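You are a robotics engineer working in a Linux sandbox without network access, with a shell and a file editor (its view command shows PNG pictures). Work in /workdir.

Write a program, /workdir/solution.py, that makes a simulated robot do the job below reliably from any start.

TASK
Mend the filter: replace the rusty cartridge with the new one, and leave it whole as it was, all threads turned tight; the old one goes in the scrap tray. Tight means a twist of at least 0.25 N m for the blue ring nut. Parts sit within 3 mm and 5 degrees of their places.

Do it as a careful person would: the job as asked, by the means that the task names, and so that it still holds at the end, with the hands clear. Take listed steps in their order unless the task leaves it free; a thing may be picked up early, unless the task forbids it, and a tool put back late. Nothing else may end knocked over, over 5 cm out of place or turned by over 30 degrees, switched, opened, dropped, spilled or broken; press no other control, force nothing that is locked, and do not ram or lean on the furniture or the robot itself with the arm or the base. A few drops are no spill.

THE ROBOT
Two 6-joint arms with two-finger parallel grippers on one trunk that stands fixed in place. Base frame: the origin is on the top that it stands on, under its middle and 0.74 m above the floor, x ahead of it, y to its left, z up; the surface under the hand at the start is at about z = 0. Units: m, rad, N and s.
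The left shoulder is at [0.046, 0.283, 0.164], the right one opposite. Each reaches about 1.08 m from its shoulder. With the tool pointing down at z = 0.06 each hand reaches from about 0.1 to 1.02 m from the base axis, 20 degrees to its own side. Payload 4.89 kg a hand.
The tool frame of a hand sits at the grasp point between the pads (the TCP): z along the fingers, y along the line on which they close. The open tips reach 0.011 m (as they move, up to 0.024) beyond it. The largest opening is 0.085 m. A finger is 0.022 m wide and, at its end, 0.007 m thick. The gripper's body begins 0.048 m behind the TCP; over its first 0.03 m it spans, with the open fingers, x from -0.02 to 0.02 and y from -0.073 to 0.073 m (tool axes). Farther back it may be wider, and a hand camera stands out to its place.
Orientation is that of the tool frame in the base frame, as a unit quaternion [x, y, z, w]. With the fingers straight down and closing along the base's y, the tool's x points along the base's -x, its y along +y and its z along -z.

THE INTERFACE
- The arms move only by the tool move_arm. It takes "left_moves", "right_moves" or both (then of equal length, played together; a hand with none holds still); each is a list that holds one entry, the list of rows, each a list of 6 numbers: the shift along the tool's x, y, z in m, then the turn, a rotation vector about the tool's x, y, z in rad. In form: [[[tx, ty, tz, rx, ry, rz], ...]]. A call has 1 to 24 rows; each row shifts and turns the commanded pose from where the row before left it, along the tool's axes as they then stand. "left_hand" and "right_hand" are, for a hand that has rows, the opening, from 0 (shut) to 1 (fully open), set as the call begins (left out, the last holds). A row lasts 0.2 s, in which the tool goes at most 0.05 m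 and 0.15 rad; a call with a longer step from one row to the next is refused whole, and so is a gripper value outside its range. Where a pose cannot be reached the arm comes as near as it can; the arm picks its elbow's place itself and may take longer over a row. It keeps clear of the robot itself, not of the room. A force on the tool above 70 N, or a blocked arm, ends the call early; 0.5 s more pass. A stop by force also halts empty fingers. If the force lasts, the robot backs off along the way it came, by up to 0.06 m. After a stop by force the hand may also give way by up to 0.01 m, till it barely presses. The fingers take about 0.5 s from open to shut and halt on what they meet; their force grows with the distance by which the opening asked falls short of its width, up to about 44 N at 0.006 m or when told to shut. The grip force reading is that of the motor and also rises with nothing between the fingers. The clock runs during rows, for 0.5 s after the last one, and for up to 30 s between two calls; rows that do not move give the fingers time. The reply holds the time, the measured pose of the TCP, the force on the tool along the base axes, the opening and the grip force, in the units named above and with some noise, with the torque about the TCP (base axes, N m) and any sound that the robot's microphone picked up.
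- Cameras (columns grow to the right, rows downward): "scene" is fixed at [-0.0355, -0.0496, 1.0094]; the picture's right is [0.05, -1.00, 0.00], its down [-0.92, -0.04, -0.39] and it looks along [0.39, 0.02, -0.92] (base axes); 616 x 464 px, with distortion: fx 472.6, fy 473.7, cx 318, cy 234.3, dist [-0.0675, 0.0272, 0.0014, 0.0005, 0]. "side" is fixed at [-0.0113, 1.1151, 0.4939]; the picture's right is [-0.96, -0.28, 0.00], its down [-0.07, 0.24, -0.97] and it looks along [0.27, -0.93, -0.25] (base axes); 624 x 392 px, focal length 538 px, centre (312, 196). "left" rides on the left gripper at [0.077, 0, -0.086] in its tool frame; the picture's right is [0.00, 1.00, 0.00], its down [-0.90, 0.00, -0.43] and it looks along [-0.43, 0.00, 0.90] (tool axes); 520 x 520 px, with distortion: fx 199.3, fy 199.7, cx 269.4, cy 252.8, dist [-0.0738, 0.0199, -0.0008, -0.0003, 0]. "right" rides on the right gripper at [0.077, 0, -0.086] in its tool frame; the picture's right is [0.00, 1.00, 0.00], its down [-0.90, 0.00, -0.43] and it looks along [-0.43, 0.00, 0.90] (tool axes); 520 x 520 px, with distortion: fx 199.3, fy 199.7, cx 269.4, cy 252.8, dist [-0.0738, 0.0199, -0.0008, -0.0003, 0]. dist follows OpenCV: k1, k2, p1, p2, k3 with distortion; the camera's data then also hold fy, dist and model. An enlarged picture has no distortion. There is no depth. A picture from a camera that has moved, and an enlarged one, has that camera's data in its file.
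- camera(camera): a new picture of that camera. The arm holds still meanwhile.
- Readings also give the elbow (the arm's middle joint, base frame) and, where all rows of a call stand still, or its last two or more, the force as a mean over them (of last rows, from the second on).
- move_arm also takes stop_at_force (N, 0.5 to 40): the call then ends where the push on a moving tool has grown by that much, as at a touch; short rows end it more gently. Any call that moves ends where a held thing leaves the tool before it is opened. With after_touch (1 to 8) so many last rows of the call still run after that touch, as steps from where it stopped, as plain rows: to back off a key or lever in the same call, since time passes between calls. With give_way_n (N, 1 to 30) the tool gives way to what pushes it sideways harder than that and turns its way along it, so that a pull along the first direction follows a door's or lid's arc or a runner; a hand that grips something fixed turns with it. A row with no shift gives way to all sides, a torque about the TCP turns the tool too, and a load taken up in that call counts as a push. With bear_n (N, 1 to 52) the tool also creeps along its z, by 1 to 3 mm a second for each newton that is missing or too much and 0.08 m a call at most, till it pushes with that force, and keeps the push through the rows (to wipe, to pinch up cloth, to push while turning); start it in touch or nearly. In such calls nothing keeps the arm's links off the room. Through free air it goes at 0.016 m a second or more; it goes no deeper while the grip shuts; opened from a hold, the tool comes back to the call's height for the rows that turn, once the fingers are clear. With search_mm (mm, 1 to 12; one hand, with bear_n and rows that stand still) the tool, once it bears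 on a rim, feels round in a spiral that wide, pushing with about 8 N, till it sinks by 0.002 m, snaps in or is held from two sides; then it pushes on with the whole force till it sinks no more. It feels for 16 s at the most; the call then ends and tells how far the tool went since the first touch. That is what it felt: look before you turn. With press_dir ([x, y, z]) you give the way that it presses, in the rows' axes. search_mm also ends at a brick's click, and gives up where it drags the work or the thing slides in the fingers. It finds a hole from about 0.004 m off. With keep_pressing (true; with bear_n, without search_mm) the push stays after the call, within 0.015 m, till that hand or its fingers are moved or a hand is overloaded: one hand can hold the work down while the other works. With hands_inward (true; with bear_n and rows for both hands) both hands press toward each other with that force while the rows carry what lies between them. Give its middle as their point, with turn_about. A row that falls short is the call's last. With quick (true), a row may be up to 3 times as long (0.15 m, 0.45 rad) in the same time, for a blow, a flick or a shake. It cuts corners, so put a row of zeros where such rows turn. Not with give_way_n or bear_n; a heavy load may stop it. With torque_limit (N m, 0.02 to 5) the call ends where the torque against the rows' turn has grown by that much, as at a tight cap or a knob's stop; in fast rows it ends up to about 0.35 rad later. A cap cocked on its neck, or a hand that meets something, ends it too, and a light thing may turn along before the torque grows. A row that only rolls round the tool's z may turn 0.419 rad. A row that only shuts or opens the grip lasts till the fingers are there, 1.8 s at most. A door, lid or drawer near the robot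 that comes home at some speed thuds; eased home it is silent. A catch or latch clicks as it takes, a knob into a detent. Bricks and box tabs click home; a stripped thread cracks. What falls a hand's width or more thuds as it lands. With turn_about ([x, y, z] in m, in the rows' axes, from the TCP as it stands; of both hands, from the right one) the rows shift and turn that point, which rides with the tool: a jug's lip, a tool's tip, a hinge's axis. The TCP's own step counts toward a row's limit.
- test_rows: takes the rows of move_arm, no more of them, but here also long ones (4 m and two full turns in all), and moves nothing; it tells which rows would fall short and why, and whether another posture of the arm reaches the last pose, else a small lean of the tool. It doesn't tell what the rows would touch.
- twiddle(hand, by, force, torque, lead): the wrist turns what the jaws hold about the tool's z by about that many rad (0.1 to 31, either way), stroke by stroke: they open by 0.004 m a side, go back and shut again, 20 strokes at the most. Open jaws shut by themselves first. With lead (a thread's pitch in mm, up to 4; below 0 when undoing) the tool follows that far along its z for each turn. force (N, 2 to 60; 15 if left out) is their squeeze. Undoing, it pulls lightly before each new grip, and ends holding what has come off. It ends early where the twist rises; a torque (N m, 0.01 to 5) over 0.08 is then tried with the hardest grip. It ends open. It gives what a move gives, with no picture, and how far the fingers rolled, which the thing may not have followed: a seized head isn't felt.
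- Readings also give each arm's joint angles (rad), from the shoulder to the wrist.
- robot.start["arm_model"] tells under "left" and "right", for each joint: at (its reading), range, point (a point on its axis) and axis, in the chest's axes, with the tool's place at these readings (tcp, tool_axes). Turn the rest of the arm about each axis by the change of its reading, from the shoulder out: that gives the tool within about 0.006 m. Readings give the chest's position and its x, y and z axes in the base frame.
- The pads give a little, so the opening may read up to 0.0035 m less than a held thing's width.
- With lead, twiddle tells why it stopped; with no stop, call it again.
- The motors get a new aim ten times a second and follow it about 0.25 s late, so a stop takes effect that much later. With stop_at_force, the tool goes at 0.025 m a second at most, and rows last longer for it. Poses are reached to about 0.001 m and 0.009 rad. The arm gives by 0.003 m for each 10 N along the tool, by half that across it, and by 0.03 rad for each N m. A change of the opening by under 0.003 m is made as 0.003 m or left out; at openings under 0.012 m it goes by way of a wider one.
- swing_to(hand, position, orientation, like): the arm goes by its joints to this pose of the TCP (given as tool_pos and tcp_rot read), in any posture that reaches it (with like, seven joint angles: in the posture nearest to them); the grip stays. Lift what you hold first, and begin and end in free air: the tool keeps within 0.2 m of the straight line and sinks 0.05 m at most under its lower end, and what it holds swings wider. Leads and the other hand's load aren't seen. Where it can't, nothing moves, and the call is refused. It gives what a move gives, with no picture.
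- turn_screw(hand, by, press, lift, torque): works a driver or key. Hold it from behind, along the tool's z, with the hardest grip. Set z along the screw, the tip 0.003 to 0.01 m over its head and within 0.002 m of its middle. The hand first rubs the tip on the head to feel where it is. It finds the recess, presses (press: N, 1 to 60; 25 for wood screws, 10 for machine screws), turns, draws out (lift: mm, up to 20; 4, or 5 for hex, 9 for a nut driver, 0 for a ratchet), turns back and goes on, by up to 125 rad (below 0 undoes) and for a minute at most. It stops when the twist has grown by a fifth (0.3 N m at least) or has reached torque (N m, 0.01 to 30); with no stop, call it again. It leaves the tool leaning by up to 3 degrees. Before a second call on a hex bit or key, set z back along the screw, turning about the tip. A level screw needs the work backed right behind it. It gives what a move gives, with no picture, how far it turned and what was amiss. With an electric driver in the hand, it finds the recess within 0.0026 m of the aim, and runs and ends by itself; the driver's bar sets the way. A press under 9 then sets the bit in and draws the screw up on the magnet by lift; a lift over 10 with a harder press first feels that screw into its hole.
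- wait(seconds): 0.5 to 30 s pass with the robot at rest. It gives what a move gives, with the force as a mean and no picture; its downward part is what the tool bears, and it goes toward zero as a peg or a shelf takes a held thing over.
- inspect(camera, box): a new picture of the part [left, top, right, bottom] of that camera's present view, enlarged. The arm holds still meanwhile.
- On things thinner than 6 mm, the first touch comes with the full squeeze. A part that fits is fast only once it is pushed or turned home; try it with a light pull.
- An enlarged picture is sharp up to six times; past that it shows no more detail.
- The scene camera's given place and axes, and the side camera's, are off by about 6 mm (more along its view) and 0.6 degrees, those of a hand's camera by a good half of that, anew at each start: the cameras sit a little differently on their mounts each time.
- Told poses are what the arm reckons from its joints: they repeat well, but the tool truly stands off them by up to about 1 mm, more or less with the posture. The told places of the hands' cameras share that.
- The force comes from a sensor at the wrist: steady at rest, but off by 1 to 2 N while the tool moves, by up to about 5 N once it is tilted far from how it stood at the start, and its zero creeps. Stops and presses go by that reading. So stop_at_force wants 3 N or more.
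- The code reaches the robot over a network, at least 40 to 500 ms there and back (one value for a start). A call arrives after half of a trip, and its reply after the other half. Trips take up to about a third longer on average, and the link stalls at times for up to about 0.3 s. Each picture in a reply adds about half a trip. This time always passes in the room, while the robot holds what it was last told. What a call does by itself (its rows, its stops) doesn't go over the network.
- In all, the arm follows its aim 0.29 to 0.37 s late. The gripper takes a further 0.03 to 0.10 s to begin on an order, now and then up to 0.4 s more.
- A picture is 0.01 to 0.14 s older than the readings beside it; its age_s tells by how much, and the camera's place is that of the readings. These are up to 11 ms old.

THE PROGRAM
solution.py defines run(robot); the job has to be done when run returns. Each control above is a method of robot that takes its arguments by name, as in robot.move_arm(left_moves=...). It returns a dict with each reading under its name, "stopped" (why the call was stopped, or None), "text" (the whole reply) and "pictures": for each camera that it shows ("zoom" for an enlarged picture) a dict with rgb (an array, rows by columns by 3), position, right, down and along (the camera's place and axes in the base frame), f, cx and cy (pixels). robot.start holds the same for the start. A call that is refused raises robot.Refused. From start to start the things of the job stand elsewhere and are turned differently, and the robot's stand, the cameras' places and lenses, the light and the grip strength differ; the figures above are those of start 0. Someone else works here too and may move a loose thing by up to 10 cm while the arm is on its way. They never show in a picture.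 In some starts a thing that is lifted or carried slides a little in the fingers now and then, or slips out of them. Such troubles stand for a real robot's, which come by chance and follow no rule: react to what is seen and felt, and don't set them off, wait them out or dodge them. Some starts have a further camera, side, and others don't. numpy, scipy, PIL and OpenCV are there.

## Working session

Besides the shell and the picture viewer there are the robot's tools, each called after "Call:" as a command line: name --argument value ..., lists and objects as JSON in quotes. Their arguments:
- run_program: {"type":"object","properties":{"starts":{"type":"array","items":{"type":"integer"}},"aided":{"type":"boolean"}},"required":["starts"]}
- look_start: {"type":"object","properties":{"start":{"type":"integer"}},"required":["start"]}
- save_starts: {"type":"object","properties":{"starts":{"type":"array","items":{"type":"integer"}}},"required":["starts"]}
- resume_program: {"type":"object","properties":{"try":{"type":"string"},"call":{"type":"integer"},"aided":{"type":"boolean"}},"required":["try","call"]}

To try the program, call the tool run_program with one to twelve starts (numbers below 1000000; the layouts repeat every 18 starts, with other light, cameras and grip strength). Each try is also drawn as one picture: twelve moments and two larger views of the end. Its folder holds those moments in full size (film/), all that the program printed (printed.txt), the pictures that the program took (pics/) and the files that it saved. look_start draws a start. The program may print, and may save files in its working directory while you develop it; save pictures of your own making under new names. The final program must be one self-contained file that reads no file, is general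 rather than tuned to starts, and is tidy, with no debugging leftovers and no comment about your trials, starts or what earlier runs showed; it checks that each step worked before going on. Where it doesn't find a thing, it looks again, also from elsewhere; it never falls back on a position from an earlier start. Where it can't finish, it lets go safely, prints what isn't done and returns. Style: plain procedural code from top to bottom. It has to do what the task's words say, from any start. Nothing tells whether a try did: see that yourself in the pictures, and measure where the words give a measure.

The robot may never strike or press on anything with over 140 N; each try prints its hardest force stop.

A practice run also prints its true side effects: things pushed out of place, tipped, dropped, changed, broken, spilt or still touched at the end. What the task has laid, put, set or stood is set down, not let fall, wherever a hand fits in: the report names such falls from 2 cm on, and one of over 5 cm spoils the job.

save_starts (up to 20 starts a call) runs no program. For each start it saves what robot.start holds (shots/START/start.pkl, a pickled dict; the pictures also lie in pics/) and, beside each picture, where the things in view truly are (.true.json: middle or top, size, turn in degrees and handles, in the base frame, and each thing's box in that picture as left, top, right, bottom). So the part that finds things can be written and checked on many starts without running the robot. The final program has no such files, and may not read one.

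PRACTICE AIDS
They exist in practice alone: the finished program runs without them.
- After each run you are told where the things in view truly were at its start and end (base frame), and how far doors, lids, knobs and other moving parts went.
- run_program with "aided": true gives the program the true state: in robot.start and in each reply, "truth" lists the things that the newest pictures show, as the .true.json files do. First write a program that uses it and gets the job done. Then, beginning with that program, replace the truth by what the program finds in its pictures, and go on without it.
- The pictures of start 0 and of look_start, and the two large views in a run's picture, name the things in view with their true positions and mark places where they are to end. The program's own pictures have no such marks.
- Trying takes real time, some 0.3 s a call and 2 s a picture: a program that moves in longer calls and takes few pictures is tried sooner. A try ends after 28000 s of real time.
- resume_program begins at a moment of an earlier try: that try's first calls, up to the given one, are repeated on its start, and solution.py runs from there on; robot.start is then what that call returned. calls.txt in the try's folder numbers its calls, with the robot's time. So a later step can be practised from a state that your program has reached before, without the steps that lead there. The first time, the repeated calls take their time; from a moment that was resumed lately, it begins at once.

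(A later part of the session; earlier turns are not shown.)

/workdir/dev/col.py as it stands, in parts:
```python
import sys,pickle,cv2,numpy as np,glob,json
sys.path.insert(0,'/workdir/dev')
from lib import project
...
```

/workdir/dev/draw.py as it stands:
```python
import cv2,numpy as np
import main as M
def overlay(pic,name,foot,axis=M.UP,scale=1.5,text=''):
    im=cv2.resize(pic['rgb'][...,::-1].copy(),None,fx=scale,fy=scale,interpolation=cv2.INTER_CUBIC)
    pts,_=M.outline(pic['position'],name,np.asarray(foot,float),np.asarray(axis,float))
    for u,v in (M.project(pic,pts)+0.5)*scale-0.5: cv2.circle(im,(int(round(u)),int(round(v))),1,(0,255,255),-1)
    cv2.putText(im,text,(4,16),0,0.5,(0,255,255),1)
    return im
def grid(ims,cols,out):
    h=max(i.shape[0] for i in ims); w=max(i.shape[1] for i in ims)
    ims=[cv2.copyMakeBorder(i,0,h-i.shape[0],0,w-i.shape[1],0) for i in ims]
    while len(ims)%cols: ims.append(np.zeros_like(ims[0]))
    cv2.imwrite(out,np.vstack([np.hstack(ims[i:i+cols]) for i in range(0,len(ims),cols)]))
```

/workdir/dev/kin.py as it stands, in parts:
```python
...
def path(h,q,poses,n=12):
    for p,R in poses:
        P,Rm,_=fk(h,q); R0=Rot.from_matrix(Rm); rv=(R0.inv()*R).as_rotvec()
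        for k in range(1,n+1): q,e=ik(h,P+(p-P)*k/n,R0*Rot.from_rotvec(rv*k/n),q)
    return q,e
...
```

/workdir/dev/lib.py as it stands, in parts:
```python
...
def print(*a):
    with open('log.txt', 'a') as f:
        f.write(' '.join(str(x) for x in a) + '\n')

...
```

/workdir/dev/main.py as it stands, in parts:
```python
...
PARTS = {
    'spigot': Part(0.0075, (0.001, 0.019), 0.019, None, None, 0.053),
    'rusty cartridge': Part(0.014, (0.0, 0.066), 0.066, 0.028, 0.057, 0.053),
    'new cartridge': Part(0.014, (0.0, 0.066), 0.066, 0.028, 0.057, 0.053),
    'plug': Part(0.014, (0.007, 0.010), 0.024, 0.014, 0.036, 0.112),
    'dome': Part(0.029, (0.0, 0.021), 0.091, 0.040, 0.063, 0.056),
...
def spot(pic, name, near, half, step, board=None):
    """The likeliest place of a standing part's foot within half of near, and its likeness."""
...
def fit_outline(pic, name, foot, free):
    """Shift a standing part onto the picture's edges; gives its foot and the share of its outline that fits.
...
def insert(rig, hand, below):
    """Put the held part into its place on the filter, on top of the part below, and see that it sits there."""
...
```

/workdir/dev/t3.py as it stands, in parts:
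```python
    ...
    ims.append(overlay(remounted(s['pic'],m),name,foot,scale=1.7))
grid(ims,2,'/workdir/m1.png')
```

Call:
run_program --starts '[72,73,74,75,76,77,78,79]' --aided true

```text
start 72: the program ran to its end; ended at 806 s after 351 calls; force stops 0; side effects: none; picture: runs/029_start72/film.png
truly, at the start (base frame, m): new cartridge middle [0.236, 0.162, 0.045], turned 150.0 degrees; red end plug middle [0.25, 0.005, 0.124], turned -90.0 degrees; clear filter dome middle [0.25, 0.005, 0.1], turned -90.0 degrees; blue ring nut middle [0.25, 0.005, 0.058], turned -90.0 degrees; rusty cartridge middle [0.25, 0.005, 0.086], turned -90.0 degrees; scrap tray top [0.255, -0.22, 0.016], turned -90.0 degrees; water filter leaflet middle [0.579, 0.04, 0.133], turned -90.0 degrees; scrap tray middle [0.255, -0.22, 0.027], turned -90.0 degrees
truly, at the end (base frame, m): new cartridge middle [0.25, 0.006, 0.086], turned 151.0 degrees; red end plug middle [0.25, 0.006, 0.124], turned -83.0 degrees; clear filter dome middle [0.25, 0.005, 0.1], turned -80.0 degrees; blue ring nut middle [0.25, 0.005, 0.058], turned 41.0 degrees; rusty cartridge middle [0.254, -0.219, 0.049], turned -89.0 degrees; scrap tray top [0.255, -0.22, 0.016], turned -90.0 degrees; scrap tray middle [0.255, -0.22, 0.027], turned -90.0 degrees
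Trouble: the dome does not go into its place

start 73: the program ran to its end; ended at 733 s after 343 calls; force stops 0; side effects: none; picture: runs/029_start73/film.png
truly, at the start (base frame, m): new cartridge middle [0.222, 0.195, 0.045], turned -8.0 degrees; red end plug middle [0.3, 0.005, 0.124], turned -90.0 degrees; clear filter dome middle [0.3, 0.005, 0.1], turned -90.0 degrees; blue ring nut middle [0.3, 0.005, 0.058], turned -90.0 degrees; rusty cartridge middle [0.3, 0.005, 0.086], turned -90.0 degrees; scrap tray top [0.305, -0.22, 0.016], turned -90.0 degrees; water filter leaflet middle [0.632, 0.016, 0.133], turned -90.0 degrees; scrap tray middle [0.305, -0.22, 0.027], turned -90.0 degrees
truly, at the end (base frame, m): new cartridge middle [0.301, 0.005, 0.086], turned -8.0 degrees; red end plug middle [0.301, 0.005, 0.124], turned -83.0 degrees; clear filter dome middle [0.3, 0.005, 0.099], turned -73.0 degrees; blue ring nut middle [0.3, 0.005, 0.058], turned 35.0 degrees; rusty cartridge middle [0.311, -0.218, 0.049], turned -89.0 degrees; scrap tray top [0.305, -0.22, 0.016], turned -90.0 degrees; scrap tray middle [0.305, -0.22, 0.027], turned -90.0 degrees
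Trouble: the dome does not go into its place

start 74: the program ran to its end; ended at 971 s after 409 calls; force stops 0; side effects: none; picture: runs/029_start74/film.png
truly, at the start (base frame, m): new cartridge middle [0.246, 0.184, 0.045], turned -30.0 degrees; red end plug middle [0.3, -0.045, 0.124], turned -90.0 degrees; clear filter dome middle [0.3, -0.045, 0.1], turned -90.0 degrees; blue ring nut middle [0.3, -0.045, 0.058], turned -90.0 degrees; rusty cartridge middle [0.3, -0.045, 0.086], turned -90.0 degrees; scrap tray top [0.305, -0.27, 0.016], turned -90.0 degrees; water filter leaflet middle [0.622, -0.045, 0.133], turned -90.0 degrees; scrap tray middle [0.305, -0.27, 0.027], turned -90.0 degrees; water filter work board middle [0.35, -0.045, 0.011], turned -90.0 degrees; brass filter head middle [0.3, -0.045, 0.042], turned -90.0 degrees
truly, at the end (base frame, m): new cartridge middle [0.302, -0.045, 0.086], turned -14.0 degrees; red end plug middle [0.302, -0.046, 0.124], turned -77.0 degrees; clear filter dome middle [0.301, -0.045, 0.099], turned -77.0 degrees; blue ring nut middle [0.301, -0.045, 0.058], turned 45.0 degrees; rusty cartridge middle [0.312, -0.269, 0.049], turned -89.0 degrees; scrap tray top [0.306, -0.27, 0.016], turned -90.0 degrees; scrap tray middle [0.306, -0.27, 0.027], turned -90.0 degrees
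Trouble: the new cartridge does not go into its place
Trouble: the dome does not go into its place

start 75: the program ran to its end; ended at 743 s after 347 calls; force stops 0; side effects: none; picture: runs/029_start75/film.png
truly, at the start (base frame, m): new cartridge middle [0.183, 0.2, 0.045], turned -50.0 degrees; red end plug middle [0.25, 0.055, 0.124], turned -90.0 degrees; clear filter dome middle [0.25, 0.055, 0.1], turned -90.0 degrees; blue ring nut middle [0.25, 0.055, 0.058], turned -90.0 degrees; rusty cartridge middle [0.25, 0.055, 0.086], turned -90.0 degrees; scrap tray top [0.255, -0.17, 0.016], turned -90.0 degrees; water filter leaflet middle [0.571, -0.027, 0.133], turned -90.0 degrees; scrap tray middle [0.255, -0.17, 0.027], turned -90.0 degrees; water filter work board middle [0.3, 0.055, 0.011], turned -90.0 degrees
truly, at the end (base frame, m): new cartridge middle [0.25, 0.056, 0.086], turned -46.0 degrees; red end plug middle [0.25, 0.056, 0.124], turned -81.0 degrees; clear filter dome middle [0.25, 0.055, 0.1], turned -74.0 degrees; blue ring nut middle [0.25, 0.055, 0.058], turned 42.0 degrees; rusty cartridge middle [0.264, -0.17, 0.049], turned -89.0 degrees; scrap tray top [0.255, -0.17, 0.016], turned -90.0 degrees; scrap tray middle [0.255, -0.17, 0.027], turned -90.0 degrees
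Trouble: the dome does not go into its place

start 76: the program ran to its end; ended at 731 s after 353 calls; force stops 0; side effects: none; picture: runs/029_start76/film.png
truly, at the start (base frame, m): new cartridge middle [0.205, 0.228, 0.045], turned 136.0 degrees; red end plug middle [0.3, 0.055, 0.124], turned -90.0 degrees; clear filter dome middle [0.3, 0.055, 0.1], turned -90.0 degrees; blue ring nut middle [0.3, 0.055, 0.058], turned -90.0 degrees; rusty cartridge middle [0.3, 0.055, 0.086], turned -90.0 degrees; scrap tray top [0.305, -0.17, 0.016], turned -90.0 degrees; water filter leaflet middle [0.626, 0.056, 0.133], turned -91.0 degrees; scrap tray middle [0.305, -0.17, 0.027], turned -90.0 degrees; boot dryer key middle [0.636, 0.79, 0.19], slid to -0.0 (shut 0.0, open 0.004)
truly, at the end (base frame, m): new cartridge middle [0.3, 0.055, 0.086], turned 135.0 degrees; red end plug middle [0.3, 0.055, 0.124], turned -80.0 degrees; clear filter dome middle [0.3, 0.055, 0.099], turned -93.0 degrees; blue ring nut middle [0.3, 0.055, 0.058], turned 49.0 degrees; rusty cartridge middle [0.314, -0.169, 0.049], turned -90.0 degrees; scrap tray top [0.305, -0.17, 0.016], turned -90.0 degrees; scrap tray middle [0.305, -0.17, 0.027], turned -90.0 degrees
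truly, parts that move: boot dryer key slides from 0 (shut) to 4 (open) mm: -0 at the start, -0 to -0 on the way, -0 at the end
Trouble: the dome slipped out of the fingers

start 77: the program ran to its end; ended at 910 s after 429 calls; force stops 0; side effects: none; picture: runs/029_start77/film.png
truly, at the start (base frame, m): new cartridge middle [0.21, 0.172, 0.045], turned 16.0 degrees; red end plug middle [0.25, -0.045, 0.124], turned -90.0 degrees; clear filter dome middle [0.25, -0.045, 0.1], turned -90.0 degrees; blue ring nut middle [0.25, -0.045, 0.058], turned -90.0 degrees; rusty cartridge middle [0.25, -0.045, 0.086], turned -90.0 degrees; scrap tray top [0.255, -0.27, 0.016], turned -90.0 degrees; water filter leaflet middle [0.572, -0.045, 0.133], turned -90.0 degrees
truly, at the end (base frame, m): new cartridge middle [0.25, -0.045, 0.086], turned 13.0 degrees; red end plug middle [0.249, -0.045, 0.124], turned -92.0 degrees; clear filter dome middle [0.25, -0.045, 0.1], turned -90.0 degrees; blue ring nut middle [0.25, -0.045, 0.058], turned 44.0 degrees; rusty cartridge middle [0.27, -0.26, 0.03], turned 90.0 degrees; scrap tray top [0.255, -0.27, 0.016], turned -90.0 degrees; boot dryer key middle [0.586, 0.69, 0.19], slid to -0.0 (shut 0.0, open 0.004); scrap tray middle [0.255, -0.27, 0.027], turned -90.0 degrees
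truly, parts that move: boot dryer key slides from 0 (shut) to 4 (open) mm: -0 at the start, -0 to -0 on the way, -0 at the end
Trouble: something is in the way of the dome
Trouble: the rusty cartridge slipped out of the fingers
Trouble: the new cartridge does not go into its place

start 78: the program ran to its end; ended at 1012 s after 381 calls; force stops 0; side effects: none; picture: runs/029_start78/film.png
truly, at the start (base frame, m): new cartridge middle [0.269, 0.159, 0.045], turned -136.0 degrees; red end plug middle [0.3, 0.005, 0.124], turned -90.0 degrees; clear filter dome middle [0.3, 0.005, 0.1], turned -90.0 degrees; blue ring nut middle [0.3, 0.005, 0.058], turned -90.0 degrees; rusty cartridge middle [0.3, 0.005, 0.086], turned -90.0 degrees; scrap tray top [0.305, -0.22, 0.016], turned -90.0 degrees; water filter leaflet middle [0.622, 0.005, 0.133], turned -90.0 degrees; scrap tray middle [0.305, -0.22, 0.027], turned -90.0 degrees
truly, at the end (base frame, m): new cartridge middle [0.299, 0.004, 0.086], turned -132.0 degrees; red end plug middle [0.299, 0.004, 0.124], turned -81.0 degrees; clear filter dome middle [0.299, 0.004, 0.099], turned -79.0 degrees; blue ring nut middle [0.299, 0.004, 0.058], turned 47.0 degrees; rusty cartridge middle [0.309, -0.222, 0.049], turned -90.0 degrees; scrap tray top [0.304, -0.22, 0.016], turned -90.0 degrees; scrap tray middle [0.304, -0.22, 0.027], turned -90.0 degrees
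truly, parts that move: boot dryer key slides from 0 (shut) to 4 (open) mm: -0 at the start, -0 to -0 on the way, -0 at the end
Trouble: the new cartridge does not go into its place
Trouble: the dome does not go into its place

start 79: the program ran to its end; ended at 734 s after 352 calls; force stops 0; side effects: none; picture: runs/029_start79/film.png
truly, at the start (base frame, m): new cartridge middle [0.179, 0.19, 0.045], turned 122.0 degrees; red end plug middle [0.25, 0.055, 0.124], turned -90.0 degrees; clear filter dome middle [0.25, 0.055, 0.1], turned -90.0 degrees; blue ring nut middle [0.25, 0.055, 0.058], turned -90.0 degrees; rusty cartridge middle [0.25, 0.055, 0.086], turned -90.0 degrees; scrap tray top [0.255, -0.17, 0.016], turned -90.0 degrees; water filter leaflet middle [0.572, 0.055, 0.133], turned -90.0 degrees; scrap tray middle [0.255, -0.17, 0.027], turned -90.0 degrees; water filter work board middle [0.3, 0.055, 0.011], turned -90.0 degrees; brass filter head middle [0.25, 0.055, 0.042], turned -90.0 degrees
truly, at the end (base frame, m): new cartridge middle [0.252, 0.055, 0.086], turned 124.0 degrees; red end plug middle [0.252, 0.054, 0.124], turned -87.0 degrees; clear filter dome middle [0.252, 0.055, 0.1], turned -77.0 degrees; blue ring nut middle [0.252, 0.055, 0.058], turned 40.0 degrees; rusty cartridge middle [0.266, -0.169, 0.049], turned -89.0 degrees; scrap tray top [0.257, -0.17, 0.016], turned -90.0 degrees; scrap tray middle [0.257, -0.17, 0.027], turned -90.0 degrees
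Trouble: the dome does not go into its place
```

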